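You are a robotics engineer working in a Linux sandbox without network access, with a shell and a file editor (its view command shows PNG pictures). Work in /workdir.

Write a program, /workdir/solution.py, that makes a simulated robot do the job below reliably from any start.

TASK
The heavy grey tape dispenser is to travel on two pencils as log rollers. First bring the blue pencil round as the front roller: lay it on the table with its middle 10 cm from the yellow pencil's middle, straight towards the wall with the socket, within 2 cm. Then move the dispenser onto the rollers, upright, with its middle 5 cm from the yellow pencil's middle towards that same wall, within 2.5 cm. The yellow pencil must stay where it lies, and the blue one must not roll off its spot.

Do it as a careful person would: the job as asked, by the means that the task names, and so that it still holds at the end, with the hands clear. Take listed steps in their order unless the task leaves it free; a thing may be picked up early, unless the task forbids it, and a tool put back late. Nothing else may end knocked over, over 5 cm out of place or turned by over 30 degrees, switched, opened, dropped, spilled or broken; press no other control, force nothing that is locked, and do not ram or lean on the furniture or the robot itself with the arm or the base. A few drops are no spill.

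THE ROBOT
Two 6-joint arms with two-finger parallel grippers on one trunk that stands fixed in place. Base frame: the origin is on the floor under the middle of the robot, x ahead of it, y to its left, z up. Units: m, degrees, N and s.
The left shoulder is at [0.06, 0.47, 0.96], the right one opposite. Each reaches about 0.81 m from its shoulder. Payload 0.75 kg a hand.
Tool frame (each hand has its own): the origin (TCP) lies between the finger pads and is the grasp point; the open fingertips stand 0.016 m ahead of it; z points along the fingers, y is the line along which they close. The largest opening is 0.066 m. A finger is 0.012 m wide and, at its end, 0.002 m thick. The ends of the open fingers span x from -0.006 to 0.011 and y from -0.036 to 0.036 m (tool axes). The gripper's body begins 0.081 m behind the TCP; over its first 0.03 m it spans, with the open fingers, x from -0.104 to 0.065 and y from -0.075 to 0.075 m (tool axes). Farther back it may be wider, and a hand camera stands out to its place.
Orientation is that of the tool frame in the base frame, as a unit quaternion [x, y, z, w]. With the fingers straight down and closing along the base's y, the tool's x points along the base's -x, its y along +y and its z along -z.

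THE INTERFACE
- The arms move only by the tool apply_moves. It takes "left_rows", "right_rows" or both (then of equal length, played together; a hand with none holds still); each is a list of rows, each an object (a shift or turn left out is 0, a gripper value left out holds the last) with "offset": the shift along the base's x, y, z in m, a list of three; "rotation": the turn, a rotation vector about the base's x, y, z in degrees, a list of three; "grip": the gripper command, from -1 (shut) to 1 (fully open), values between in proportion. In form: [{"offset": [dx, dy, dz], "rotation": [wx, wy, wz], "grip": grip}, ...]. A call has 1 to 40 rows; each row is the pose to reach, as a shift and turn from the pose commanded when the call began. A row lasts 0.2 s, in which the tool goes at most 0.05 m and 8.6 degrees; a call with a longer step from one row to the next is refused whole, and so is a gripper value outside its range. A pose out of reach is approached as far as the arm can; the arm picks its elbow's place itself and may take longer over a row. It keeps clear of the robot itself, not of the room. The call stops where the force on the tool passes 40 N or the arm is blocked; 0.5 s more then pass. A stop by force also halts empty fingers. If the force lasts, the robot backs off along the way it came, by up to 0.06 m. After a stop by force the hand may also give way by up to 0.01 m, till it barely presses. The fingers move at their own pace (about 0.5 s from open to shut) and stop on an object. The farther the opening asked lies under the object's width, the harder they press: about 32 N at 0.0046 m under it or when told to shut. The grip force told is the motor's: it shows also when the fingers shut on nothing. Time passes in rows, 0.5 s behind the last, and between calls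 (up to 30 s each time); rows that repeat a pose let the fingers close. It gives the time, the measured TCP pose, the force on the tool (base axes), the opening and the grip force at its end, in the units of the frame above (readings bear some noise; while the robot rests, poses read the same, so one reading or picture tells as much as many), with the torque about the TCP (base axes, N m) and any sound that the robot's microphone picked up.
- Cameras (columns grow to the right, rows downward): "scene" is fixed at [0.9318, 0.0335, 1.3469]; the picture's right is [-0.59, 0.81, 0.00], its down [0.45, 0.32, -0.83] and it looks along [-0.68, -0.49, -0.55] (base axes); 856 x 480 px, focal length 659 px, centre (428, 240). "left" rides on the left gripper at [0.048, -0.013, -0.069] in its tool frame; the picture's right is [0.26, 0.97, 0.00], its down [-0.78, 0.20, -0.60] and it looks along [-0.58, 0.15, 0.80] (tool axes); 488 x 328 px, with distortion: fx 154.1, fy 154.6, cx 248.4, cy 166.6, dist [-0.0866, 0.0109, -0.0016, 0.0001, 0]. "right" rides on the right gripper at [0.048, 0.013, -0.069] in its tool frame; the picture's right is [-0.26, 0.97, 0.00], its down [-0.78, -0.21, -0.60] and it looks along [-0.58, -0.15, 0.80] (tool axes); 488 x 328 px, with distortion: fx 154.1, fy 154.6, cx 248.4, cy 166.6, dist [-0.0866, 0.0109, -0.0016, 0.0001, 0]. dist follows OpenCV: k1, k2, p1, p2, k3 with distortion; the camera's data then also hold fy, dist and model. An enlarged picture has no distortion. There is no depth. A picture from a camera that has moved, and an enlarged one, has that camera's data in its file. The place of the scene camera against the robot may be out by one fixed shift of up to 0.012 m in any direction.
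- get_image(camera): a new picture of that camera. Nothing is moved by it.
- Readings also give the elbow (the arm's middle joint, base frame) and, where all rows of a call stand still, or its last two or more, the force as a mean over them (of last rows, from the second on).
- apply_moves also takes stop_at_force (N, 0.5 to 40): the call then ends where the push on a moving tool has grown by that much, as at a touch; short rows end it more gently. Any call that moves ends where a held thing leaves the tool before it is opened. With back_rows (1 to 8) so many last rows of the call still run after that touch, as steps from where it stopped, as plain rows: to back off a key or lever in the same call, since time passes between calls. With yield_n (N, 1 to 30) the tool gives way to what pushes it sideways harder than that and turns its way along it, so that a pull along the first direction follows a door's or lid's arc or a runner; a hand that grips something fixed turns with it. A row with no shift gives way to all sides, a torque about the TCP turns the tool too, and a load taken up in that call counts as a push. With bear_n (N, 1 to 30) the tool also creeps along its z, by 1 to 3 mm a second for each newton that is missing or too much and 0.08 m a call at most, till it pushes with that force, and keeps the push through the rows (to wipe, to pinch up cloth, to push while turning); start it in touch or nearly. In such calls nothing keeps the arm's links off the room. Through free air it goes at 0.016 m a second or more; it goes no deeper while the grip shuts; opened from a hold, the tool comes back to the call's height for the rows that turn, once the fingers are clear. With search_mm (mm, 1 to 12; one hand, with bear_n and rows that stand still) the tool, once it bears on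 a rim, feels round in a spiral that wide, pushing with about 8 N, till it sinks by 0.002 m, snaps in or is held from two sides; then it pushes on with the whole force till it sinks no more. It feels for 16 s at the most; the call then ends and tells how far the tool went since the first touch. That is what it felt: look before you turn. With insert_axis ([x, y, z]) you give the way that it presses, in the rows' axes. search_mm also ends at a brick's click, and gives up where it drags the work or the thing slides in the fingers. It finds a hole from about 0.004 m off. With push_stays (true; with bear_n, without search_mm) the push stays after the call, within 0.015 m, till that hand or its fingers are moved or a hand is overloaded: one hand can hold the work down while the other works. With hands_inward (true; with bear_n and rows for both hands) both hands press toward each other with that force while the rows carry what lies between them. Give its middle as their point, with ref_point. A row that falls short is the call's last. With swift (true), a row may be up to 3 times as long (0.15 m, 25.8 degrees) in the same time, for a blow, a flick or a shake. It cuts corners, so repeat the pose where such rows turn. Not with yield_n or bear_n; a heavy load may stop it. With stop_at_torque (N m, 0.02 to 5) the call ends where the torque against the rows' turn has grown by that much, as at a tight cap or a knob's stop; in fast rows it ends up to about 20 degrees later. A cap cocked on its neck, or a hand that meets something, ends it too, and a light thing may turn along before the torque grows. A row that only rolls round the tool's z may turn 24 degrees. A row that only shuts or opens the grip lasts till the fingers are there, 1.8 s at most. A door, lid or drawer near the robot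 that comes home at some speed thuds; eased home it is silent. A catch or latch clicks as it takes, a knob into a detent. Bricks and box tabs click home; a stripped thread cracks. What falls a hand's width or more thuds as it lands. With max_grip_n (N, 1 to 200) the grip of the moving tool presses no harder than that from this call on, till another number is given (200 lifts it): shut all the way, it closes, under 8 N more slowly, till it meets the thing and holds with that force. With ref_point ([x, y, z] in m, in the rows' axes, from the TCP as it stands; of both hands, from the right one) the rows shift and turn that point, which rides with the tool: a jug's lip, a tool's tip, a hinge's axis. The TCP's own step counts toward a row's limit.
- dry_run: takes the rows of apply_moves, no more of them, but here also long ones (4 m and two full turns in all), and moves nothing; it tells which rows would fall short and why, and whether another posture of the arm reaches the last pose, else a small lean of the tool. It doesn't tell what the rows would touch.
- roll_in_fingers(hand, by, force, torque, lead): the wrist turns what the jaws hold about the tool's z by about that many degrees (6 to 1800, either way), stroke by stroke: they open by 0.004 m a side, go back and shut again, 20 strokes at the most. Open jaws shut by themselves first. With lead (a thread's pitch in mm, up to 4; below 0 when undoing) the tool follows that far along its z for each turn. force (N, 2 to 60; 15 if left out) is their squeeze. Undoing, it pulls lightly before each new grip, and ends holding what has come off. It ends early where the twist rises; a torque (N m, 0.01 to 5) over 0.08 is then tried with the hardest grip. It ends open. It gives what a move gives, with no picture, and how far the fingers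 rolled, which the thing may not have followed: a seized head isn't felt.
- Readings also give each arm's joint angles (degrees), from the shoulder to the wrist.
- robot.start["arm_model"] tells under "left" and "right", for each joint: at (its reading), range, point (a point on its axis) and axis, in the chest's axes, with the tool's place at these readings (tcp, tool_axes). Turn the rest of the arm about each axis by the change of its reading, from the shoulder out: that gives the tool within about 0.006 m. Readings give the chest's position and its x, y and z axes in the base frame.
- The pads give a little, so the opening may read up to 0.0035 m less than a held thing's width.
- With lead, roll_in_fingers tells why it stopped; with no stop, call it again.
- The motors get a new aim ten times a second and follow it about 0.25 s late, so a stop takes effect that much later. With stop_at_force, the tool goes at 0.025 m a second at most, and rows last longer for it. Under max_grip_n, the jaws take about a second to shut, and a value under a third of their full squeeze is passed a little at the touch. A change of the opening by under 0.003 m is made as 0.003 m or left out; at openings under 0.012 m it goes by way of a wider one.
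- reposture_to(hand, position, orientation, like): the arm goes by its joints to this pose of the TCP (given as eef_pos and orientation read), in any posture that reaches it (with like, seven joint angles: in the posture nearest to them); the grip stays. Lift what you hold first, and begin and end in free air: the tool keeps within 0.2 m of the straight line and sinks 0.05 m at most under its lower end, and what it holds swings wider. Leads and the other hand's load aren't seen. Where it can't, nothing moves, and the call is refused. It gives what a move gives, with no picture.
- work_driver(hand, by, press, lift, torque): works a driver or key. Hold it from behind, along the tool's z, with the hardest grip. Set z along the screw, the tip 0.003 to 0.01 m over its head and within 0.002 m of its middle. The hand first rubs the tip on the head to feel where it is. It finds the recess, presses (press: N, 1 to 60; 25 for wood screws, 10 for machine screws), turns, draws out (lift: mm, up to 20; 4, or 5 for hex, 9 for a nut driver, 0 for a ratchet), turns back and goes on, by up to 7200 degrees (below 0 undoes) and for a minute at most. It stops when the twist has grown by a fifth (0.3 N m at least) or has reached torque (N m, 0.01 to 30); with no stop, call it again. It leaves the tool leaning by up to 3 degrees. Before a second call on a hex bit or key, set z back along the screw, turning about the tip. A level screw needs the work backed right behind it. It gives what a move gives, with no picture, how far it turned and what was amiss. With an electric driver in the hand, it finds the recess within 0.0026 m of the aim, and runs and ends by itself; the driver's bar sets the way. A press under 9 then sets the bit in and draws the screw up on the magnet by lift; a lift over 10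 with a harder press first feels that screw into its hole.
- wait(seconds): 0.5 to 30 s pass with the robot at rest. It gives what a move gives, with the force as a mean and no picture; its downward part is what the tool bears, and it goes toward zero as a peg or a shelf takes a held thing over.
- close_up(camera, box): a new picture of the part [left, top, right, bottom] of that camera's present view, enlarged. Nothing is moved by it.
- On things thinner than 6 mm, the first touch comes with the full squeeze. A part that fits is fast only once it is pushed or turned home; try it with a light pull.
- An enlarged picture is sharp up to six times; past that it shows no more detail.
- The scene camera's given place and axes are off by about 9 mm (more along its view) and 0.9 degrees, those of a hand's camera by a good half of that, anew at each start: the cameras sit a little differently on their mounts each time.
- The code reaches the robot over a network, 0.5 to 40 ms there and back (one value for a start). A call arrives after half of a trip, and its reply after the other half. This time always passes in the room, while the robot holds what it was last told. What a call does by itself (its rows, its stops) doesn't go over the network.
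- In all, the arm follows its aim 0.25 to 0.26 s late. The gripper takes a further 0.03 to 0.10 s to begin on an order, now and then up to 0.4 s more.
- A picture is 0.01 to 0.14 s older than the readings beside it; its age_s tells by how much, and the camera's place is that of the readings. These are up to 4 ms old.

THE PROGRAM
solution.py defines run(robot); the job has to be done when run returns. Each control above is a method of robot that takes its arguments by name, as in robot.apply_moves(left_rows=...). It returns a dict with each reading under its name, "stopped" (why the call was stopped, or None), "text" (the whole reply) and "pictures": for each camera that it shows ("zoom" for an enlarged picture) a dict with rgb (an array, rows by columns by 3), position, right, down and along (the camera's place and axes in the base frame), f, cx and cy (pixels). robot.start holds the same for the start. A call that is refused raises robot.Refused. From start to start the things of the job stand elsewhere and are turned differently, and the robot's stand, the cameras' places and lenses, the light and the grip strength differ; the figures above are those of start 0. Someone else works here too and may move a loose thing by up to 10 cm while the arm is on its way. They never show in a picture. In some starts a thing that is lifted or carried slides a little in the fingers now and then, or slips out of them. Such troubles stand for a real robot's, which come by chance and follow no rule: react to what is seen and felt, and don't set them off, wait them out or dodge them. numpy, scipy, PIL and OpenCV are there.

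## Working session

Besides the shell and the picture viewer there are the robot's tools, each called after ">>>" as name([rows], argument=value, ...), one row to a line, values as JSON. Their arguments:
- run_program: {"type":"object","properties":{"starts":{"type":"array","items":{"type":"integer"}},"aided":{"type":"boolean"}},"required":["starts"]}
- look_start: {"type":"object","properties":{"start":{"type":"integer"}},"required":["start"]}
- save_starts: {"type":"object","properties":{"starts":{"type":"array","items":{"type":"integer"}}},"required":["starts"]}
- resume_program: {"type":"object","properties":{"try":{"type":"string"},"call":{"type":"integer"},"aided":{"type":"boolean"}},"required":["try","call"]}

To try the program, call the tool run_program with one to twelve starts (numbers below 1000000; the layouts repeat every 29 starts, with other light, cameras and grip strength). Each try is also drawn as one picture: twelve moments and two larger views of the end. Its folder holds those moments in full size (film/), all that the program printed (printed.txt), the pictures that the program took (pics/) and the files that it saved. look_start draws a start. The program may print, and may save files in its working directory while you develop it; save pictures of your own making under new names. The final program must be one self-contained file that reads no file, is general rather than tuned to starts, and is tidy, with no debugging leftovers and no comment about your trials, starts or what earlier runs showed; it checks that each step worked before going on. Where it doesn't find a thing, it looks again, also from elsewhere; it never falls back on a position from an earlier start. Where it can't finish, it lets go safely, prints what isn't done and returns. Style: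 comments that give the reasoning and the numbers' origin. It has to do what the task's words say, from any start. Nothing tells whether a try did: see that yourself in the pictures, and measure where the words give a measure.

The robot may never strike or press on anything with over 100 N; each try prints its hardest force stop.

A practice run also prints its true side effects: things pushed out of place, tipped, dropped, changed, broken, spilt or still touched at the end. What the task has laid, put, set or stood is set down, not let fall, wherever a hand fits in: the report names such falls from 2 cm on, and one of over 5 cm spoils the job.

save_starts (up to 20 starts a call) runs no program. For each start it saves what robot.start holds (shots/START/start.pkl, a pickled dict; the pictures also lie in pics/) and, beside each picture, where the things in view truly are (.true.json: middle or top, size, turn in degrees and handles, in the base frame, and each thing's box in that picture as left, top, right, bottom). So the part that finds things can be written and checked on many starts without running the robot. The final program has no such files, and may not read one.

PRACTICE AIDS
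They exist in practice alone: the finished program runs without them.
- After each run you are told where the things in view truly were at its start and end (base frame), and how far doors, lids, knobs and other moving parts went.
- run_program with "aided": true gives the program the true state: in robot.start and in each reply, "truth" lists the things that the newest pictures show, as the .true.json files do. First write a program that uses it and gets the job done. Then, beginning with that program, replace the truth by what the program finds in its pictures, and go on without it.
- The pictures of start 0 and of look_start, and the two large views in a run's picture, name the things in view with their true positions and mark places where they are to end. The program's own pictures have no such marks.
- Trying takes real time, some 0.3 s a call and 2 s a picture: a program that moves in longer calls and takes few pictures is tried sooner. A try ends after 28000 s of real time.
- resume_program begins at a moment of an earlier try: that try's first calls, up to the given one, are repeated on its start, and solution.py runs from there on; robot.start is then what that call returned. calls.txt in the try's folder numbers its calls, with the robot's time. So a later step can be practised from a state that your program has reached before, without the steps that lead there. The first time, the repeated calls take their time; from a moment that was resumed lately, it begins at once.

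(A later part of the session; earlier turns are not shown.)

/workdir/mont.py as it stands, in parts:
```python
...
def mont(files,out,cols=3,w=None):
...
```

```bash
cd /workdir && cat src/c_pencil.py src/d_disp.py src/e_tips.py src/z_dev.py
```

```text
# ---------------------------------------------------------------------------- pencils

# A pencil is 172 mm long and 7.5 mm thick. Its own x runs from the middle to the point; the
# paint reaches from the ferrule to the sharpened cone.
PENCIL_HALF = 86 * MM
PENCIL_RADIUS = 3.7 * MM
ROLLER_HEIGHT = 2 * PENCIL_RADIUS
PAINT_FROM, PAINT_TO = -62.3 * MM, 72.6 * MM


def paint(colours, name):
    """From 0 (wood, grey or black) to 1 (this pencil's paint)."""
    red, green, blue = colours
    if name == "blue":  # grey is 0.5 bluer than the wood, the paint 1.3 and more
        amount = np.minimum((blue - red - 0.7) / 0.4, (blue - green - 0.4) / 0.25)
    else:  # the tape and the cone are up to 0.3 yellower than the wood, the paint 0.7 and more
        amount = np.minimum((green - blue - 0.25) / 0.3, (0.45 - (red - green)) / 0.2)
    return np.nan_to_num(np.clip(amount, 0, 1) * (np.fmax(green, blue) > -1.2))


def find_pencil(view, name, centre, radius):
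    """The best sighting of a pencil lying on the table around a point, or None."""
    grid = table_grid(centre, radius, 1.5 * MM, PENCIL_RADIUS)
    mask = cv2.blur(paint(view.colours(grid), name).astype(np.float32), (2, 2)) > 0.4
    count, labels, stats, _ = cv2.connectedComponentsWithStats(np.uint8(mask & in_work_space(grid)))
    best, best_score = None, 0
    for label in range(1, count):
        if stats[label, cv2.CC_STAT_AREA] < 30:  # less than 2 cm of half the pencil's width
            continue
        points = grid[labels == label]
        spread, axes = np.linalg.eigh(np.cov(points[:, :2].T))
        width, length = np.sqrt(12 * np.abs(spread))
        if width > 18 * MM or not max(2.2 * width, 20 * MM) < length < 190 * MM:
            continue
        score, sighting = trace_pencil(view, name, points.mean(0), np.r_[axes[:, 1], 0])
        if score > best_score:
            best, best_score = sighting, score
    return best


def trace_pencil(view, name, middle, along):
    """Follow a streak of paint both ways, across gaps; gives a score and the sighting."""
    s, t = np.arange(-170, 170.1, 0.5) * MM, np.arange(-11, 11.1, 0.5) * MM
    for _ in range(3):
        across = np.cross(UP, along)
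        colours = view.colours(middle + s[:, None, None] * along + t[:, None] * across)
        painted = paint(colours, name)
        on = cv2.morphologyEx((painted.sum(1) > 3).astype(np.uint8), cv2.MORPH_OPEN,
                              np.ones((21, 1))).ravel() > 0
        if on.sum() < 60:
            return 0, None
        # A facet that mirrors a lamp loses its colour, but outshines the wood on either side.
        beside = np.fmax(colours[2][:, :1], colours[2][:, -1:])
        glint = np.nan_to_num(np.clip((colours[2] - beside - 0.1) / 0.1, 0, 1))
        body = np.maximum(painted, glint)[on]
        slope, offset = np.polyfit(s[on], body @ t / body.sum(1), 1, w=body.sum(1))
        middle, along = middle + offset * across, unit(along + slope * across)

    core = colours[:, :, np.abs(t) <= 1.5 * MM].mean(2)
    widths = painted.sum(1)
    ends, kinds = [], []
    for last, way in ((np.flatnonzero(on)[0], -1), (np.flatnonzero(on)[-1], 1)):
        beyond = way * (s - s[last])
        full = np.median(widths[(beyond > -10 * MM) & (beyond < -4 * MM)])
        near = (beyond > -4.1 * MM) & (beyond < 2.1 * MM)
        end = s[last] + way * (np.minimum(widths[near] / full, 1).sum() * 0.5 - 4.25) * MM
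        ends.append(end)
        kinds.append(pencil_end(core, way * (s - end)))

    seen, length = ends[1] - ends[0], PAINT_TO - PAINT_FROM
    whole = set(kinds) == {"eraser", "point"}
    # 20 % is what a hand camera's unknown tilt and height can do to a length.
    if kinds[0] == kinds[1] or seen > 1.2 * length or seen < (0.8 if whole else 0.25) * length:
        return 0, None
    if kinds[0] == "point" or kinds[1] == "eraser":
        along, ends, kinds = -along, [-ends[1], -ends[0]], kinds[::-1]
    own = (PAINT_FROM, PAINT_TO)
    centre = np.mean([end - x for end, x, kind in zip(ends, own, kinds) if kind])
    pose = on_table(*(middle + centre * along)[:2], np.arctan2(along[1], along[0]))

    points, normals, sigmas = [], [], []
    for end, x, kind in zip(ends, own, kinds):
        spot = middle + end * along
        sigma = np.hypot(0.5 * MM, 0.5 * view.pixel_size(spot))
        on_axis = np.array([x if kind else end - centre, 0, PENCIL_RADIUS])
        points.append(on_axis)
        normals.append(view.planes(spot, along))
        sigmas.append(sigma)
        if kind:  # the paint's end is seen on the side of the pencil that faces the lens
            sideways = unit(np.cross(view.pose[:3, 3] - spot, along))
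            points.append(on_axis + 0.8 * PENCIL_RADIUS * np.cross(along, sideways) @ pose[:3, :3])
            normals.append(view.planes(spot, sideways))
            sigmas.append(sigma)
    return on.mean() + whole, Sighting(pose, points, normals, sigmas, whole)


def pencil_end(colours, beyond):
    """What follows the paint: "eraser", "point", or None where something else covers it."""
    def mean(start, stop):
        part = colours[:, (beyond > start * MM) & (beyond < stop * MM)]
        return part.mean(1) if part.size else np.full(3, np.nan)

    red, green, blue = mean(3, 8)  # 13 mm of steel ferrule or of orange cone
    far_red, far_green, _ = mean(15, 20)  # the pink eraser, or the table
    if far_red - far_green > 0.17 and red - blue < -0.1:
        return "eraser"
    if red - blue > 0.05 and red - green > 0.05 and red > -0.9 and far_red - far_green < 0.15:
        return "point"
    return None


def grain_direction(view, centre):
    """Yaw of the wood's grain around a point of the table, or None if it doesn't show."""
    red, green, blue = view.colours(table_grid(centre, 0.08, 0.5 * MM, 0))
    wood = (np.abs(red - blue) < 0.15) & (np.abs(green) < 0.5)
    wood = cv2.erode(cv2.medianBlur(wood.astype(np.uint8), 5), np.ones((31, 31))) > 0
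    if wood.mean() < 0.1:
        return None
    smooth = cv2.GaussianBlur(np.nan_to_num(green), (0, 0), 2)
    slopes = (cv2.Scharr(smooth, -1, 1, 0) + 1j * cv2.Scharr(smooth, -1, 0, 1))[wood]
    doubled = np.sum(slopes ** 2 / (np.abs(slopes) + 1e-6)) / np.sum(np.abs(slopes))
    return np.angle(doubled) / 2 + np.pi / 2 if abs(doubled) > 0.25 else None


# ---------------------------------------------------------------------------- dispenser

# The dispenser is 150 x 58 x 72 mm; its own x runs from the cutter to the roll. Its edges are
# rounded by BEVEL, and CHEEK is the side outline (x, z) of the roundings' centres.
BEVEL = 4 * MM
DISPENSER_SIZE = np.array([150, 58, 72]) * MM
CHEEK = MM * np.array([(-70, 4), (-70, 53), (-63, 53), (-55, 39), (-48, 31), (-38, 28),
                       (-8, 32), (17, 43), (28, 47), (35, 48), (42, 45), (63, 30), (69, 22),
                       (71, 12), (71, 4)])
CHEEK_Y = 24.2 * MM
STRIP = MM * np.array([(-67, 56), (26, 72), (26, 71), (-67, 55)])  # the tape, from cutter to roll
GREY, TAPE, HUB = 1, 2, 3


def dispenser_slabs():
    """The shape as outlines (x, z), each drawn out from one y to another, with its material."""
    def disc(radius):
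        angles = np.linspace(0, 2 * np.pi, 16, endpoint=False)
        return np.c_[31 + radius * np.cos(angles), 40 + radius * np.sin(angles)] * MM

    sides = unit(np.roll(CHEEK, -1, 0) - CHEEK)
    cheek = CHEEK + BEVEL * unit(sides + np.roll(sides, 1, 0)) @ [[0, 1], [-1, 0]]
    trough = MM * np.array([(-75, 0), (-75, 55), (-61, 55), (-59, 18), (74, 18), (74, 0)])
    slabs = []
    for side in (-MM, MM):
        slabs += [(cheek, 19 * side, 28 * side, GREY), (trough, 9.5 * side, 19 * side, GREY),
                  (disc(16), 9.5 * side, 19 * side, HUB)]
    return slabs + [(outline, -9.5 * MM, 9.5 * MM, stuff)
                    for outline, stuff in ((trough, GREY), (disc(32), TAPE), (STRIP, TAPE))]


def dispenser_edges():
    """Points about 4 mm apart inside the rounded edges, and the edges' directions there."""
    lines = [(np.insert(a, 1, y), np.insert(b, 1, y))
             for y in (-CHEEK_Y, CHEEK_Y) for a, b in zip(CHEEK, np.roll(CHEEK, -1, 0))]
    lines += [(np.insert(a, 1, -CHEEK_Y), np.insert(a, 1, CHEEK_Y)) for a in CHEEK[:2]]
    points, directions = [], []
    for a, b in lines:
        count = max(1, round(np.linalg.norm(b - a) / (4 * MM)))
        points += [a + (b - a) * (k + 0.5) / count for k in range(count)]
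        directions += [unit(b - a)] * count
    return np.array(points), np.array(directions)


SLABS = dispenser_slabs()
EDGE_POINTS, EDGE_DIRECTIONS = dispenser_edges()


def draw_dispenser(pose, lens, to_pixels, shape):
    """The material seen at each pixel: the slabs painted from the farthest to the nearest."""
    canvas = np.zeros(shape, np.uint8)
    lens_y = carry(inverse(pose), lens)[1]
    for outline, y0, y1, stuff in sorted(SLABS, key=lambda s: -abs((s[1] + s[2]) / 2 - lens_y)):
        a, b = (np.round(to_pixels(carry(pose, np.insert(outline, 1, y, 1)))).astype(np.int32)
                for y in (y0, y1))
        for face in (a, b, *np.stack([a, b, np.roll(b, 1, 0), np.roll(a, 1, 0)], 1)):
            cv2.fillPoly(canvas, [face], stuff)
    return canvas


def find_dispenser(view, centre, radius, height=0.0):
    """A sighting of the dispenser standing upright around a point, or None."""
    step, level, half = 3 * MM, height + 35 * MM, 50
    grid = table_grid(centre, radius + half * step, step, level)
    red, green, blue = view.colours(grid)
    # The plastic is darker than the wood and 0.3 to 0.6 bluer, less so on its shaded flanks,
    # which the wood lights. What is much darker (the robot, the mat, deep shade) may hide it
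    # or lie behind it, and counts neither way.
    bluer, lit = blue - red, green > -1.25
    grey = lit & (green < 0.1) & (bluer > np.minimum(0.24 + 0.2 * green, 0.2)) & (bluer < 0.75)
    other = lit & ~grey & ((green > -0.6) | (bluer < -0.1))
    grey, other = grey.astype(np.float32), other.astype(np.float32)
    yellowish = other * ((green - red > -0.03) & (green - blue > -0.1))
    evidence = {GREY: grey - other, TAPE: yellowish - grey, 0: other - grey,
                HUB: np.nan_to_num(np.clip(-4 * (green + 0.7), -2, 2))}

    # The likely places are grey patches with bare wood around them.
    lens = view.pose[:3, 3]
    wood = ((np.abs(green) < 0.5) & (np.abs(bluer) < 0.25)).astype(np.float32)
    crowd = cv2.GaussianBlur(grey, (0, 0), 8) * cv2.blur(wood, (81, 81)) ** 2
    crowd *= in_work_space(grid) & (np.linalg.norm(grid[..., :2] - centre[:2], axis=2) < radius)
    guesses = []
    for _ in range(6):
        row, column = np.unravel_index(crowd.argmax(), crowd.shape)
        if crowd[row, column] < 0.02:
            break
        cv2.circle(crowd, (int(column), int(row)), 25, 0, -1)
        spot, slack = grid[row, column], 20
        size = (2 * (half + slack) + 1,) * 2
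        cuts = {k: cv2.getRectSubPix(e, size, (float(column), float(row)))
                for k, e in evidence.items()}

        def to_cells(points):
            rays = points - lens
            flat = lens + rays * (spot[2] - lens[2]) / np.minimum(rays[:, 2:], -MM)
            return (flat - spot)[:, :2] / step + half

        for yaw in np.arange(0, 360, 8) * DEG:
            drawn = draw_dispenser(on_table(*spot[:2], yaw, height), lens, to_cells,
                                   (2 * half + 1,) * 2)
            around = cv2.dilate(drawn, np.ones((7, 7))) > 0
            fit = sum(cv2.matchTemplate(cut, ((drawn == k) & around).astype(np.float32),
                                        cv2.TM_CCORR) for k, cut in cuts.items())
            _, top, _, at = cv2.minMaxLoc(fit)
            guesses.append((top / around.sum(), *(spot[:2] + (np.array(at) - slack) * step), yaw))
    if not guesses or max(guesses)[0] < 0.4:
        return None
    sighting = trace_dispenser(view, on_table(*max(guesses)[1:], height))
    if sighting: sighting.score = max(guesses)[0]  #DEV
    return sighting


def trace_dispenser(view, pose):
    """Snap the model's outline to where grey meets wood, searching ever more narrowly."""
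    guess, sighting = pose, None
    slack = np.array([20 * MM, 20 * MM, 15 * MM, 4 * DEG, 4 * DEG, 10 * DEG])
    for reach in (12 * MM, 6 * MM, 3 * MM, 3 * MM):
        sighting = dispenser_outline(view, pose, reach)
        if sighting is None:
            return None
        in_camera = inverse(view.pose) @ guess
        fit = least_squares(
            lambda x: np.r_[softened(sighting.misfit(in_camera @ small_pose(x * slack))), x],
            np.zeros(6))
        pose = guess @ small_pose(fit.x * slack)
    good = np.abs(sighting.misfit(inverse(view.pose) @ pose)) < 1
    if good.sum() < 20 or good.mean() < 0.7:
        return None
    points = sighting.points[good]
    whole = np.ptp(points[:, 0]) > 0.12 and np.ptp(points[:, 1]) > 0.04 and good.sum() > 35
    return Sighting(pose, points, sighting.normals[good], sighting.sigmas[good], whole)


def softened(misfit, knee=1.5):
    """Misfits whose squares grow only slowly past the knee, so that stray edges pull little."""
    return np.sign(misfit) * knee * np.sqrt(2 * (np.hypot(1, misfit / knee) - 1))


def dispenser_outline(view, pose, reach):
    lens = view.pose[:3, 3]
    outward = unit(np.cross(EDGE_POINTS - carry(inverse(pose), lens), EDGE_DIRECTIONS))
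    outward = np.r_[outward, -outward]
    directions = np.tile(EDGE_DIRECTIONS, (2, 1))
    points = np.tile(EDGE_POINTS, (2, 1)) + BEVEL * outward

    drawn = draw_dispenser(pose, lens, view.pixels, view.logs.shape[:2])

    def stuff_at(offset):
        at = view.pixels(carry(pose, points + offset * outward)).astype(np.float32)
        return cv2.remap(drawn, at[None], None, cv2.INTER_NEAREST)[0]

    # A flank seen from within 20 degrees of straight above mirrors the wood. There the grey
    # ends at the flank's upper edge, not at its foot.
    steep = np.abs(outward[:, 2]) < np.sin(20 * DEG)
    on_flank = (np.abs(points[:, :2]) > DISPENSER_SIZE[:2] / 2 - 1.5 * MM).any(1)
    foot = points[:, 2] < 2 * BEVEL
    keep = np.where(steep & on_flank, ~foot, stuff_at(3 * MM) == 0) & (stuff_at(-3 * MM) == GREY)
    keep &= (stuff_at(3 * MM) == 0) | (np.abs(directions[:, 2]) < 0.6)
    if keep.sum() < 20:
        return None
    points, directions, outward = points[keep], directions[keep], outward[keep]

    step, band = 0.25 * MM, 8  # the colours are compared over 2 mm on either side of an edge
    offsets = np.arange(-reach - band * step, reach + band * step, step)
    lanes = np.array([-1.5, -0.5, 0.5, 1.5])[:, None] * MM
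    probes = (points[:, None, None] + offsets[:, None, None] * outward[:, None, None]
              + lanes * directions[:, None, None])
    red, green, blue = view.colours(carry(pose, probes)).mean(3)

    def bands(values):
        means = np.lib.stride_tricks.sliding_window_view(values, band, axis=1).mean(2)
        return means[:, :-band], means[:, band:]

    (inner, outer), (inner_light, outer_light) = bands(red - blue), bands(green)
    plausible = (inner < -0.12) & (outer > -0.25) & (inner_light > -1.3) & (outer_light > -1.1)
    contrast = np.where(plausible, outer - inner, 0)
    best = contrast.argmax(1)
    found = (contrast.max(1) > 0.12) & (best > 0) & (best < contrast.shape[1] - 1)
    if found.sum() < 20:
        return None
    edges = carry(pose, points + (offsets[best + band] - step / 2)[:, None] * outward)
    # Neighbouring points share the model's errors, so each counts for little, and less still
    # in the shadow at the foot.
    sigmas = np.hypot(np.where(foot[keep], 3 * MM, 1.5 * MM), view.pixel_size(edges))
    normals = view.planes(edges, directions @ pose[:3, :3].T)
    return Sighting(pose, points[found], normals[found], sigmas[found])


def tape_line(view):
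    """Height at the middle, and slope, of the strip of tape under a holding hand's camera.

    The view is posed in the frame that the dispenser should have. The strip is 19 mm wide and
    only 2 or 3 cm from the lens, so its width in the picture is a fine gauge of its distance.
    """
    lens, step = view.pose[:3, 3], 0.2 * MM
    x, y = np.meshgrid(lens[0] + np.linspace(15, 50, 36) * MM, np.arange(-30 * MM, 30 * MM, step),
                       indexing="ij")
    grid = np.stack([x, y, np.polyval(np.polyfit(*STRIP[:2].T, 1), x)], -1)
    red, green, blue = view.colours(grid)
    olive = np.where(green > -1.2, 2 * green - red - blue, 0)  # tape 0.15 to 0.3, wood 0, grey less
    level = np.maximum(0.06, 0.4 * np.percentile(olive, 80, axis=1, keepdims=True))
    tape = np.clip((olive - level) / 0.03, -1, 1).cumsum(1)
    # The two straight lines, from column to column, that have the most tape between them.
    near, slant = np.mgrid[:x.shape[1], -30:31].reshape(2, -1, 1)
    lines = np.clip(np.round(near + slant * np.linspace(0, 1, len(x))), 0, x.shape[1] - 1).astype(int)
    sums = tape[np.arange(len(x)), lines].mean(1)
    right = (sums - np.minimum.accumulate(sums)).argmax()
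    widths = (lines[right] - lines[sums[:right + 1].argmin()])[[0, -1]] * step
    if widths.min() < 5 * MM:
        return None
    ends = lens + (grid[[0, -1], 0] - lens) * (19 * MM / widths)[:, None]
    slope, height = np.polyfit(ends[:, 0], ends[:, 2], 1)
    return np.array([height, np.arctan(slope)])


# ---------------------------------------------------------------------------- fingertips

TIP_AHEAD = 16 * MM  # of the TCP
TIP_CORNER_X = 8 * MM  # the fingertip's corner on the camera's side, in the tool frame


def find_fingertips(view, tool, opening):
    """A sighting of the fingertips' inner corners, where they stand out against the table."""
    x, y = np.meshgrid(np.arange(-10, 26, 0.2) * MM, np.arange(-18, 20, 0.2) * MM, indexing="ij")
    points, normals = [], []
    for side in (-1, 1):
        grid = carry(tool, np.stack([x, side * (opening / 2 + y), np.full_like(x, TIP_AHEAD)], -1))
        light = view.colours(grid)[1]
        labels = cv2.connectedComponents(np.uint8(light < -0.75))[1]
        roots = labels[(labels > 0) & (x < 0) & (y > 10 * MM)]
        if not roots.size:
            continue
        finger = labels == np.bincount(roots).argmax()
        corner = np.unravel_index(np.where(finger, x - y, -1).argmax(), x.shape)
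        dx, dy = x - x[corner], y - y[corner]
        # A true corner fills up to a quarter of a small circle about it, on the finger's side.
        near = np.hypot(dx, dy) < 5 * MM
        inside = near & (dx < MM) & (dy > -MM)
        if (near.sum() < 1500 or (light[near & ~inside] > -0.75).mean() < 0.97
                or not 0.12 < finger[near].mean() < 0.35):
            continue
        for axis in tool[:3, :2].T:
            points.append([TIP_CORNER_X, side * opening / 2, TIP_AHEAD])
            normals.append(view.planes(grid[corner], axis))
        TIPLOG.append((side, x[corner] / MM, side * (opening / 2 + y[corner]) / MM))  #DEV
    if len(points) < 4:
        return None
    return Sighting(tool, points, normals, [0.25 * MM] * 4)


TIPLOG = []  #DEV
import pickle, sys
np.set_printoptions(precision=3, suppress=True, linewidth=220)
SIGHTS = []
def note(*a):
    a = [np.round(x, 3 if np.abs(x).max() < 1.2 else 1) if isinstance(x, (np.ndarray, float, tuple)) else x for x in a]
    print(*a, file=open('dev.txt', 'a'))
class watch:
    truth = []; n = 0; t = 0
    def __init__(s, robot): s.r = robot; s.start = robot.start; s.Refused = robot.Refused
    def __getattr__(s, k):
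        def f(**kw):
            L = getattr(s.r, k)(**kw); watch.n += 1
            if L.get('truth'): watch.truth = L['truth']
            if k == 'apply_moves':
                d = 'left' if 'left_rows' in kw else 'right'; watch.t = L['time_s']
                note(f"  #{watch.n} t{L['time_s']}", d, len(kw[d + '_rows']), np.array(L[d + '_eef_pos']) * 1e3, 'F', L[d + '_ft_force'], 'T', L[d + '_torque'], 'w', L[d + '_gripper_width'], L[d + '_finger_force'], L['stopped'] or '', 'OUT OF REACH' if 'reach' in L['text'] else '', [l for l in L['text'].split('\n') if 'sound' in l or 'heard' in l] or '')
                watch.hold = L[d + '_finger_force'] > 10 and L[d + '_gripper_width'] > .03
            if k == 'get_image' and getattr(watch, 'hold', 0) and L.get('truth'):
                note('     TRUE', [(t['centre'], t['yaw'], t.get('tilt'), t.get('foot_top_z')) for t in L['truth'] if t['name'] == 'tape dispenser'])
            return L
        return f
def note_sight(eyes, name, camera, view, pose, margin, g, taken):
    b = eyes.belief; p = b.place(name); err = ''
    T = [t for t in watch.truth if t['name'] == ('tape dispenser' if name == 'dispenser' else 'pencil')]
    if T and taken:
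        t = min(T, key=lambda t: np.linalg.norm(p[:2, 3] - t['centre'][:2]))
        err = np.r_[(p[:2, 3] - t['centre'][:2]) / MM, wrapped(yaw_of(p) - t['yaw'] * DEG, np.pi) / DEG].round(1).tolist()
    note(f'see #{watch.n}', name, camera, margin, 'NONE' if g is None else ('whole' if g.whole else 'part') + ('' if taken else ' REJECTED'), b[name] / [MM, MM, DEG, MM, DEG, DEG] if taken else '', getattr(b, 'last', '') if g else '', 'err', err)
    SIGHTS.append(dict(n=watch.n, name=name, camera=camera, pic=view.picture, cam=view.pose, pose=pose, margin=margin, got=None if g is None else g.whole, taken=taken, truth=T, place=p))
def finish(job):
    pickle.dump(SIGHTS, open('sights.pkl', 'wb'))
    print('calls', watch.n, 't', watch.t, 'off', [round(float(job.off(n)) / MM, 1) for n in THINGS])
```

```bash
cd /workdir && ls runs | tail -30 && cat slips.py rep.py mont.py && python3 slips.py 015_start5 | cut -c1-200 | head -120
```

```text
008_start0
008_start1
008_start2
008_start27
009_start0
009_start1
009_start2
009_start27
010_start0
010_start116
010_start145
010_start29
010_start58
010_start87
011_start0
011_start2
011_start27
012_start0
013_start0
014_start0
014_start23
014_start27
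015_start14
015_start22
015_start24
015_start3
015_start4
015_start5
015_start7
015_start9
import sys,re
for r in sys.argv[1:]:
    on=0;row=''
    for l in open(f'runs/{r}/dev.txt'):
        if l.startswith('plan'):on='dispenser' in l;print(row,'\n'+r,l.strip()) if on else 0;row=''
        if not on:continue
        m=re.match(r'  #(\d+) t(\S+) \w+ \d+ \[(.*?)\] F \[(.*?)\] T \[(.*?)\] w (\S+) (\S+)(.*)',l)
        if m and float(m[7])>10:
            if row:print(row)
            row=f"#{m[1]} t{m[2]} {[round(float(x)) for x in m[3].split()]} Fz{m[4].split(',')[2]} w{float(m[6])*1e3:.0f} g{float(m[7]):.0f} {'STOP'*('stopped' in m[8])} {'SOUND'*('[' in m[8])}"
        m=re.match(r' +TRUE \[\(\[(.*?)\], (\S+), (\S+), \[(\S+),',l)
        if m:row+=f" T{[round(float(x)*1e3) for x in m[1].split(',')]} y{float(m[2]):.0f} tilt{m[3]} foot{float(m[4])*1e3-760:.0f}"
        if l.startswith('slid'):row+=' s'+','.join('%.0f'%float(x) for x in l[6:-2].split())
        if l.startswith('SETB'):row+=' SETBACK'
    print(row)
"""rep.py RUNPREFIX : one line a try from dev.txt"""
import sys,glob,re,numpy as np
for d in sorted(sum((glob.glob(f'/workdir/runs/{p}*') for p in sys.argv[1:]),[])):
    o=[];tl=0;sl=[];F=0;none=0
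    for l in open(d+'/dev.txt'):
        w=l.split()
        if w[0]=='plan':o.append(f'{w[1][0]}{w[2][0].upper()}{float(w[3]):.0f}')
        if w[0]=='SETBACK':o.append('!'+re.sub(r'.*hand\): ','',l[8:-1])[4:32]+f'#{n}!')
        if w[0]=='touch':o.append(f't{float(w[1]):.0f}')
        if w[0]=='STATE':o.append('('+','.join('%.0f'%float(x) for x in l[7:-2].split())+')')
        if w[0]=='tilt':tl=max(tl,float(w[1]))
        if w[0]=='slid':sl.append(np.array(l[6:-2].split(),float))
        if w[0]=='see' and('NONE' in l or 'REJ' in l):none+=1
        if w[0][0]=='#':n=w[0][1:];F=max(F,np.linalg.norm(eval(re.search(r'F (\[.*?\])',l)[1])))
    print(d.split('/')[-1],' '.join(o),'| slid',np.abs(sl).max(0).round().tolist() if sl else '','tilt',tl,'F',int(F),'miss',none)
import sys
from PIL import Image, ImageDraw
def mont(files,out,cols=3,w=None):
    ims=[Image.open(f).convert('RGB') if isinstance(f,str) else Image.fromarray(f) for f in files]
    w=w or max(i.width for i in ims)
    ims=[i.resize((w,int(i.height*w/i.width)),Image.LANCZOS) if i.width!=w else i for i in ims]
    h=max(i.height for i in ims)
    W=Image.new('RGB',(w*cols,h*((len(ims)+cols-1)//cols)))
    for k,i in enumerate(ims):
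        if isinstance(files[k],str): ImageDraw.Draw(i).text((4,4),files[k][-30:],fill='red')
        W.paste(i,(w*(k%cols),h*(k//cols)))
    W.save(out)
if __name__=='__main__':
    mont(sys.argv[4:],sys.argv[1],int(sys.argv[2]),int(sys.argv[3]))
 
015_start5 plan dispenser left 28.0
#118 t107.9 [343, 162, 787] Fz 10.3 w58 g22   T[350, 167, 796] y0 tilt0 foot0
#120 t109.0 [343, 162, 788] Fz -7.7 w58 g22  
#121 t110.9 [344, 163, 816] Fz -17.2 w58 g22   T[348, 167, 808] y0 tilt0 foot12 s16,2
#123 t112.5 [344, 163, 834] Fz -18.3 w58 g22   T[347, 167, 825] y0 tilt1 foot28 s16,1
#125 t113.7 [347, 152, 838] Fz -2.5 w58 g22   T[351, 156, 830] y1 tilt0 foot34 s16,1
#127 t115.0 [351, 142, 835] Fz -3.5 w58 g22   T[355, 146, 827] y0 tilt0 foot31 s13,-2
#129 t116.4 [356, 132, 830] Fz -2.6 w58 g22   T[360, 135, 822] y0 tilt0 foot26 s15,0
#131 t117.8 [360, 121, 833] Fz -3.0 w58 g22   T[364, 125, 825] y0 tilt0 foot29 s17,2
#133 t119.0 [363, 110, 834] Fz -2.6 w58 g22   T[367, 114, 826] y0 tilt1 foot29 s15,0
#135 t120.1 [368, 99, 833] Fz -2.0 w58 g22   T[372, 103, 825] y-1 tilt1 foot28 s17,1
#137 t121.3 [370, 88, 834] Fz -2.7 w58 g22   T[375, 92, 826] y0 tilt1 foot30 s14,-1
#139 t122.7 [374, 77, 832] Fz -2.2 w58 g22   T[378, 80, 824] y-1 tilt0 foot28 s16,0
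#141 t123.9 [380, 67, 833] Fz -2.6 w58 g22   T[385, 71, 825] y0 tilt0 foot29 s16,-1
#143 t125.0 [383, 56, 833] Fz -3.2 w58 g22   T[388, 60, 825] y0 tilt0 foot28 s-12,-25 SETBACK
#145 t126.0 [384, 55, 829] Fz 0.3 w58 g21  
#146 t127.1 [382, 58, 823] Fz 0.3 w58 g22  
#147 t128.1 [382, 58, 819] Fz 0.6 w58 g22  
#148 t129.0 [381, 58, 817] Fz 1.2 w58 g23  
#149 t129.9 [382, 58, 815] Fz 1.0 w58 g22  
#150 t130.9 [382, 58, 812] Fz 0.9 w58 g22  
#151 t131.8 [382, 57, 811] Fz 2.3 w58 g22  
#152 t132.7 [384, 57, 811] Fz 5.9 w58 g22  
#153 t133.7 [384, 57, 811] Fz 8.0 w58 g22  
#154 t134.6 [384, 57, 811] Fz -6.2 w58 g22   
015_start5 plan dispenser left 28.0
#179 t161.3 [384, 60, 791] Fz 4.9 w58 g22   T[391, 65, 799] y0 tilt7 foot0
#181 t162.4 [384, 60, 791] Fz -9.0 w58 g22  
#182 t164.8 [385, 56, 828] Fz -2.6 w19 g22 STOP  SETBACK
#183 t165.8 [385, 56, 828] Fz 1.5 w19 g22   
015_start5 plan dispenser left 20.0
#219 t210.9 [383, 55, 788] Fz 6.0 w58 g22   T[387, 58, 796] y2 tilt0 foot0
#221 t211.9 [383, 54, 788] Fz -6.5 w58 g22  
#222 t213.7 [382, 53, 812] Fz -17.7 w58 g22   T[387, 56, 820] y2 tilt0 foot24 s-2,-1
#224 t214.8 [384, 54, 818] Fz -15.8 w58 g23   T[389, 57, 826] y2 tilt0 foot30 s-2,-1
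#226 t216.0 [381, 64, 819] Fz -12.3 w58 g22   T[386, 67, 827] y1 tilt0 foot31 s-1,-0
#228 t217.2 [379, 70, 819] Fz -14.0 w58 g22   T[383, 73, 827] y1 tilt1 foot30 s-2,-1
#230 t218.4 [375, 78, 819] Fz -13.5 w58 g22   T[380, 81, 827] y0 tilt0 foot31 s0,0
#232 t219.3 [375, 78, 818] Fz -2.4 w58 g22  
#233 t220.3 [374, 78, 814] Fz 0.0 w58 g22  
#234 t221.2 [374, 76, 812] Fz -0.1 w58 g21  
#235 t222.1 [375, 75, 810] Fz 0.3 w58 g22  
#236 t223.1 [374, 76, 807] Fz 0.6 w58 g22  
#237 t224.0 [374, 76, 804] Fz 1.3 w58 g22  
#238 t224.9 [374, 76, 799] Fz 0.8 w58 g22  
#239 t225.8 [374, 76, 797] Fz 0.2 w58 g22  
#240 t226.8 [374, 76, 793] Fz 0.1 w58 g22  
#241 t227.7 [374, 76, 791] Fz 0.3 w58 g22  
#242 t228.6 [374, 76, 789] Fz 0.7 w58 g22  
#243 t229.6 [373, 76, 788] Fz 6.7 w58 g22  
 
015_start5 plan dispenser left 28.0
#317 t315.5 [374, 75, 789] Fz 5.8 w58 g22   T[378, 79, 796] y0 tilt0 foot0
#319 t316.5 [374, 76, 790] Fz -7.9 w58 g22  
#320 t319.3 [372, 70, 823] Fz -0.8 w39 g22 STOP  SETBACK
#321 t320.2 [372, 71, 823] Fz 0.0 w39 g22   
015_start5 plan dispenser left 28.0
#346 t347.1 [367, 62, 788] Fz 6.7 w58 g22   T[373, 66, 796] y2 tilt0 foot0
#348 t348.1 [367, 62, 788] Fz -7.7 w58 g22  
#349 t349.8 [368, 62, 814] Fz -16.7 w58 g22   T[374, 65, 821] y2 tilt0 foot25 s-4,-4
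#351 t350.8 [368, 63, 820] Fz -14.2 w58 g22   T[374, 67, 827] y1 tilt1 foot30 s7,6
#353 t352.2 [371, 50, 834] Fz -2.6 w58 g22   T[377, 54, 841] y2 tilt2 foot43 s10,8
#355 t353.4 [377, 42, 828] Fz -2.4 w58 g22   T[384, 46, 835] y2 tilt1 foot38 s1,0
#357 t354.6 [380, 34, 827] Fz -1.7 w58 g22   T[386, 37, 835] y1 tilt1 foot37 s4,3
#359 t356.6 [391, 18, 833] Fz 0.1 w19 g22 STOP  SETBACK
#360 t357.6 [391, 18, 833] Fz 0.9 w19 g22   
015_start5 plan dispenser left 28.0
#388 t386.2 [379, 24, 791] Fz 5.5 w58 g22   T[385, 30, 800] y1 tilt9 foot0
#390 t387.1 [378, 24, 791] Fz -8.5 w58 g22  
#391 t388.9 [377, 24, 816] Fz -17.2 w58 g22   T[383, 29, 819] y1 tilt7 foot18 s12,6
#393 t390.3 [377, 22, 841] Fz -4.4 w58 g22   T[383, 25, 844] y1 tilt2 foot46 s17,10
#395 t391.4 [383, 13, 840] Fz -3.3 w58 g22   T[388, 16, 843] y1 tilt2 foot46 s11,6
#397 t392.8 [389, 5, 832] Fz -3.5 w58 g22   T[395, 8, 835] y1 tilt1 foot37 s11,5
#399 t394.0 [394, -6, 830] Fz -3.5 w58 g22   T[400, -3, 833] y0 tilt1 foot35 s11,5
#401 t395.2 [398, -15, 831] Fz -3.3 w58 g22   T[405, -12, 834] y0 tilt1 foot36 s12,6
#403 t396.4 [404, -24, 833] Fz -3.0 w58 g22   T[410, -21, 836] y0 tilt1 foot39 s12,6
#405 t397.6 [407, -34, 832] Fz -2.7 w58 g22   T[414, -31, 834] y0 tilt2 foot37 s12,6
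#407 t398.8 [413, -43, 832] Fz -3.3 w58 g22   T[420, -41, 835] y-1 tilt2 foot37 s12,6
#409 t400.0 [422, -52, 832] Fz -3.3 w58 g22   T[428, -49, 836] y-1 tilt2 foot38 s12,6
#411 t401.0 [416, -55, 827] Fz -0.7 w58 g22  
#412 t401.9 [420, -51, 821] Fz -1.3 w58 g21  
#413 t402.8 [421, -51, 819] Fz -0.5 w58 g22  
#414 t403.8 [420, -50, 816] Fz 0.1 w58 g22  
#415 t404.7 [420, -50, 813] Fz 0.4 w58 g22  
#416 t405.6 [421, -51, 811] Fz 0.0 w58 g22  
#417 t406.6 [421, -50, 808] Fz 0.3 w58 g22  
#418 t407.5 [421, -50, 805] Fz 0.3 w58 g22  
#419 t408.4 [421, -50, 802] Fz 0.4 w58 g22  
#420 t409.3 [422, -50, 801] Fz 2.8 w58 g22  
#421 t410.3 [422, -50, 801] Fz 3.9 w58 g22  
#422 t411.2 [422, -51, 801] Fz 6.1 w58 g22  
#423 t412.1 [423, -51, 801] Fz 7.2 w58 g21  
#424 t413.1 [423, -51, 801] Fz -3.9 w58 g22   
015_start5 plan dispenser right 28.0
#450 t448.1 [416, -33, 796] Fz 4.0 w58 g22   T[431, -50, 803] y-1 tilt0 foot7
#452 t449.1 [416, -31, 798] Fz -7.5 w58 g22  
#453 t450.6 [418, -31, 819] Fz -9.1 w58 g22   T[431, -47, 826] y-1 tilt5 foot24 s-0,-0
#455 t451.6 [418, -34, 820] Fz -7.6 w58 g22   T[432, -49, 826] y-1 tilt5 foot23 s0,0
#457 t452.7 [413, -23, 819] Fz -6.6 w58 g22   T[427, -39, 825] y-1 tilt3 foot25 s-1,-1
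#459 t453.9 [409, -13, 820] Fz -4.5 w58 g22   T[423, -29, 826] y-1 tilt1 foot29 s-0,-0
#461 t455.3 [403, -2, 819] Fz -2.7 w58 g22   T[418, -18, 826] y-1 tilt1 foot29 s0,0
#463 t456.5 [397, 9, 818] Fz -3.8 w58 g22   T[412, -8, 825] y0 tilt1 foot27 s2,2
#465 t457.7 [396, 18, 817] Fz -2.9 w58 g22   T[411, 2, 824] y0 tilt1 foot26 s2,2
#467 t459.0 [390, 29, 818] Fz -2.6 w58 g22   T[405, 13, 825] y0 tilt1 foot27 s2,2
#469 t460.2 [386, 40, 819] Fz -3.2 w58 g22   T[401, 24, 826] y1 tilt1 foot28 s2,2
#471 t461.4 [382, 49, 818] Fz -3.2 w58 g22   T[397, 33, 824] y1 tilt1 foot27 s2,3
#473 t462.8 [378, 61, 818] Fz -3.5 w58 g22   T[393, 46, 824] y1 tilt1 foot27 s1,2
#475 t463.9 [374, 71, 818] Fz -3.1 w58 g22   T[388, 55, 825] y2 tilt1 foot28 s2,3
#477 t465.1 [369, 81, 818] Fz -1.4 w58 g22   T[383, 66, 824] y2 tilt1 foot27 s2,2
#479 t466.3 [367, 91, 820] Fz -1.9 w58 g22   T[382, 75, 826] y2 tilt2 foot28 s2,2
#481 t467.3 [363, 91, 809] Fz -2.9 w58 g21  
#482 t468.2 [364, 93, 814] Fz -3.2 w58 g22  
#483 t469.1 [364, 93, 811] Fz -1.1 w58 g22  
#484 t470.1 [365, 94, 811] Fz -0.9 w58 g22  
#485 t471.0 [365, 93, 806] Fz -1.8 w58 g22  
#486 t471.9 [366, 93, 805] Fz -0.5 w58 g22  
#487 t472.9 [365, 93, 802] Fz -0.3 w58 g22  
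#488 t473.8 [365, 93, 800] Fz -0.1 w58 g22  
#489 t474.7 [365, 92, 796] Fz -0.5 w58 g22  
```

```bash
cd /workdir && cat mock.py
```

```text
"""crude local stand-in for the robot: python3 mock.py START [event ...]
events: move:NAME:dx:dy[:dist]  slip:NAME:way[:pencil_push]  """
import sys,os,pickle,json,runpy,numpy as np,cv2,exlib
import core as C
from core import *
class Refused(Exception):pass
class Mock:
    Refused=Refused
    def __init__(s,start,events=()):
        s.start=pickle.load(open(f'/workdir/shots/{start}/start.pkl','rb'));rng=np.random.default_rng(start)
        class r: pass
        r.start={'truth':json.load(open(f'/workdir/shots/{start}/pics/000_scene.true.json'))['things']}
        T=exlib.things(r);T['dispenser']=T.pop('disp')
        s.T={k:on_table(*t['centre'][:2],t['yaw']*DEG) for k,t in T.items()};s.T0=dict(s.T)
        s.K={k:Kinematics(s.start,k) for k in SIDES};s.q={k:s.K[k].at.copy() for k in SIDES};s.c=dict(s.q)
        s.off={k:rng.normal(size=6)*np.array([.4,.4,.5,1.5,1.5,1.5])*DEG for k in SIDES}
        s.mount={k:inverse(s.K[k].forward(s.q[k]))@told_pose(s.start['pictures'][k]) for k in SIDES}
        s.w=dict.fromkeys(SIDES,.066);s.held={};s.t=0;s.ev=[e.split(':') for e in events];s.way=0;s.base=dict(s.start['pictures'])
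        s.start['pictures']={c:s.get_image(c)['pictures'][c] for c in s.base}
    def tool(s,k): return s.K[k].forward(s.q[k]+s.off[k])
    def floor(s,n,P):
        if n!='dispenser':return TABLE_Z
        on=[(np.abs(carry(inverse(P)@s.T[p],np.outer(np.linspace(-1,1,60),[.086,0,0]))[:,:2])<[.075,.029]).all(1).any() for p in('yellow','blue')]
        return TABLE_Z+.0037*sum(on)
    def apply_moves(s,left_rows=None,right_rows=None,**kw):
        k,rows=('left',left_rows) if left_rows else('right',right_rows);K=s.K[k];c0=K.forward(s.c[k]);last=c0;stopped=None
        if not 1<=len(rows)<=40:raise Refused('rows')
        P=[nudged(c0,np.r_[r.get('offset',[0,0,0]),np.array(r.get('rotation',[0,0,0]))*DEG]) for r in rows]
        for a,b in zip([c0]+P,P):
            g=between(a,b)
            if np.linalg.norm(g[:3])>.05 or np.linalg.norm(g[3:])>8.6*DEG:raise Refused(f'step {g}')
        for r,p in zip(rows,P):
            before=s.tool(k);c=K.solve(p,s.c[k])
            if c is None or (c<K.limits[:,0]).any() or (c>K.limits[:,1]).any(): print('MOCK out of reach');continue
            s.c[k]=c;L=np.array([.2,1.1,.4,.5,.2,.15])*DEG*.9;s.q[k]=np.clip(s.q[k],c-L,c+L);t=s.tool(k)
            deep=TABLE_Z-carry(t,[.0025,0,.016])[2]
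            if k in s.held:n,h=s.held[k];deep=max(deep,s.floor(n,t@h)-(t@h)[2,3])
            if deep>0:s.q[k]=K.solve(shifted(t,UP*deep),s.q[k]+s.off[k])-s.off[k];t=s.tool(k)
            if k in s.held:s.T[n]=t@h;s.way+=np.linalg.norm(t[:3,3]-before[:3,3])
            for e in list(s.ev):
                if e[0]=='move' and np.linalg.norm(t[:3,3]-s.T[e[1]][:3,3])<float((e+[.22])[4]):
                    s.T[e[1]]=nudged(s.T[e[1]],np.array([float(e[2]),float(e[3]),0,0,0,.06]));s.ev.remove(e);print('MOCK',e)
                if e[0]=='slip' and k in s.held and n==e[1] and s.way>float(e[2]):
                    s.drop(k);s.w[k]=.0186*(n=='dispenser');s.ev.remove(e);stopped='the held thing left the tool';print('MOCK',e)
                    for p in('yellow','blue'):s.T[p]=s.T[p]@pose_of(np.eye(3),[float((e+[0])[3]),0,0])
            if stopped:s.c[k]=s.q[k];break
            if 'grip' in r:
                s.w[k]=(r['grip']+1)*.033
                for n,(wd,tol) in dict(yellow=(.006,.012),blue=(.006,.012),dispenser=(.058,.005)).items():
                    l=carry(inverse(s.T[n]),carry(t,[0,0,.016]))
                    if s.w[k]<wd and abs(l[0])<.05 and abs(l[1])<tol and l[2]<(.035 if wd>.01 else .004):
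                        s.w[k]=wd;s.held[k]=n,inverse(t)@s.T[n]@pose_of(np.eye(3),[0,l[1],0]);s.way=0
                    elif s.w[k]>wd and s.held.get(k,[0])[0]==n:s.drop(k)
        s.t+=.2*len(rows)+.5;o=dict(stopped=stopped,text='',time_s=round(s.t,1))
        for k in SIDES:
            p=s.K[k].forward(s.q[k]);o.update({k+'_eef_pos':p[:3,3].round(4).tolist(),k+'_orientation':Rotation.from_matrix(p[:3,:3]).as_quat().round(3).tolist(),k+'_joint angles':np.insert(s.q[k]/DEG,2,0).round(1).tolist(),k+'_gripper_width':s.w[k],k+'_finger_force':32*(k in s.held),k+'_ft_force':[0,0,4+1200*max(deep,0)],k+'_torque':[0,0,0]})
        return o
    def drop(s,k):
        n,_=s.held.pop(k);P=s.T[n];f=s.floor(n,P)
        if P[2,3]-f>.003:print('MOCK fall',n,round(P[2,3]-f,3))
        s.T[n]=on_table(*P[:2,3],yaw_of(P),f-TABLE_Z)
    def shot(s,cam,box=None):
        p=dict(s.base[cam]);h,w=p['rgb'].shape[:2];told=true=told_pose(p)
        if cam!='scene':told=s.K[cam].forward(s.q[cam])@s.mount[cam];true=s.tool(cam)@s.mount[cam]
        else:true=nudged(told,np.array([.008,-.01,.005,.01,-.008,.005]))
        p.update(position=told[:3,3],right=told[:3,0],down=told[:3,1],along=told[:3,2])
        if box:
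            b=np.array([[box[0],box[1]],[box[2],box[3]]],float)
            b=cv2.undistortPoints(b[None],np.array([[p['f'],0,p['cx']],[0,p['f'],p['cy']],[0,0,1]]),p.pop('dist',None)).reshape(2,2);p.pop('fy',0)
            f=min(np.array([w,h])/(b[1]-b[0]));p.update(f=f,cx=w/2-f*b[:,0].mean(),cy=h/2-f*b[:,1].mean())
        im=np.zeros((h,w,3),np.uint8)+np.uint8([215,180,140]);p['rgb']=im;v=View(p,true)
        for n,col in(('yellow',(215,180,40)),('blue',(40,70,150))):
            if np.linalg.norm(s.T[n][:2,3]-true[:2,3])>2.2*(true[2,3]-TABLE_Z)+.1:continue
            ax=s.T[n][:3,0];m=carry(s.T[n],[0,0,.0037]);sd=unit(np.cross(true[:3,3]-m,ax))*.0037
            for a,b,c in[(-.086,-.076,(215,130,120)),(-.076,-.0623,(170,170,175)),(.0726,.084,(225,160,100))]+[(a,a+.01349,col) for a in np.arange(10)*.01349-.0623]:
                Q=np.array([m+a*ax+sd,m+b*ax+sd,m+b*ax-sd,m+a*ax-sd])
                if carry(inverse(true),Q)[:,2].min()>.02:cv2.fillPoly(im,[np.int32((v.pixels(Q)-.5)*16)],c,8,4)
        if carry(inverse(true),s.T['dispenser'][:3,3])[2]>.04 and np.linalg.norm(s.T['dispenser'][:2,3]-true[:2,3])<2.2*(true[2,3]-TABLE_Z):
            d=draw_dispenser(s.T['dispenser'],true[:3,3],v.pixels,(h,w))
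            for i,c in((1,(115,113,116)),(2,(150,140,85)),(3,(20,20,20))):im[d==i]=c
        return p
    def get_image(s,camera):return dict(pictures={camera:s.shot(camera)})
    def close_up(s,camera,box):return dict(pictures={'zoom':s.shot(camera,box)})
if __name__=='__main__':
    m=Mock(int(sys.argv[1]),sys.argv[2:]);os.makedirs('/tmp/mock',exist_ok=True);os.chdir('/tmp/mock');open('dev.txt','w')
    runpy.run_path('/workdir/solution.py')['run'](m)
    w=m.T0['dispenser'][:2,0];print('MOCK end',sys.argv[1:],[round(1e3*float(np.linalg.norm(m.T[n][:2,3]-m.T0['yellow'][:2,3]-a*w)),1) for n,a in(('yellow',0),('blue',.1),('dispenser',.05))])
```

```bash
cd /workdir && cat > t_v.py <<'E'
import pickle,sys
from mont import mont
ims=[]
for r,ns in (('015_start5',(119,122,144)),('015_start5',(389,392,410)),('015_start3',(98,101,113))):
    S=[s for s in pickle.load(open(f'runs/{r}/sights.pkl','rb')) if s['name']=='tape']
    print([s['n'] for s in S])
    for n in ns: ims.append(min(S,key=lambda s:abs(s['n']-n))['pic']['rgb'])
mont(ims,'pics/m.png',3,488)
E
python3 t_v.py
```

```text
[119, 122, 124, 126, 128, 130, 132, 134, 136, 138, 140, 142, 144, 180, 220, 223, 225, 227, 229, 231, 318, 347, 350, 352, 354, 356, 358, 389, 392, 394, 396, 398, 400, 402, 404, 406, 408, 410, 451, 454, 456, 458, 460, 462, 464, 466, 468, 470, 472, 474, 476, 478, 480, 564, 567]
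[119, 122, 124, 126, 128, 130, 132, 134, 136, 138, 140, 142, 144, 180, 220, 223, 225, 227, 229, 231, 318, 347, 350, 352, 354, 356, 358, 389, 392, 394, 396, 398, 400, 402, 404, 406, 408, 410, 451, 454, 456, 458, 460, 462, 464, 466, 468, 470, 472, 474, 476, 478, 480, 564, 567]
[98, 101, 138, 141, 143, 145, 147, 149, 151, 153, 155, 157, 159, 161, 163, 165, 167]
```

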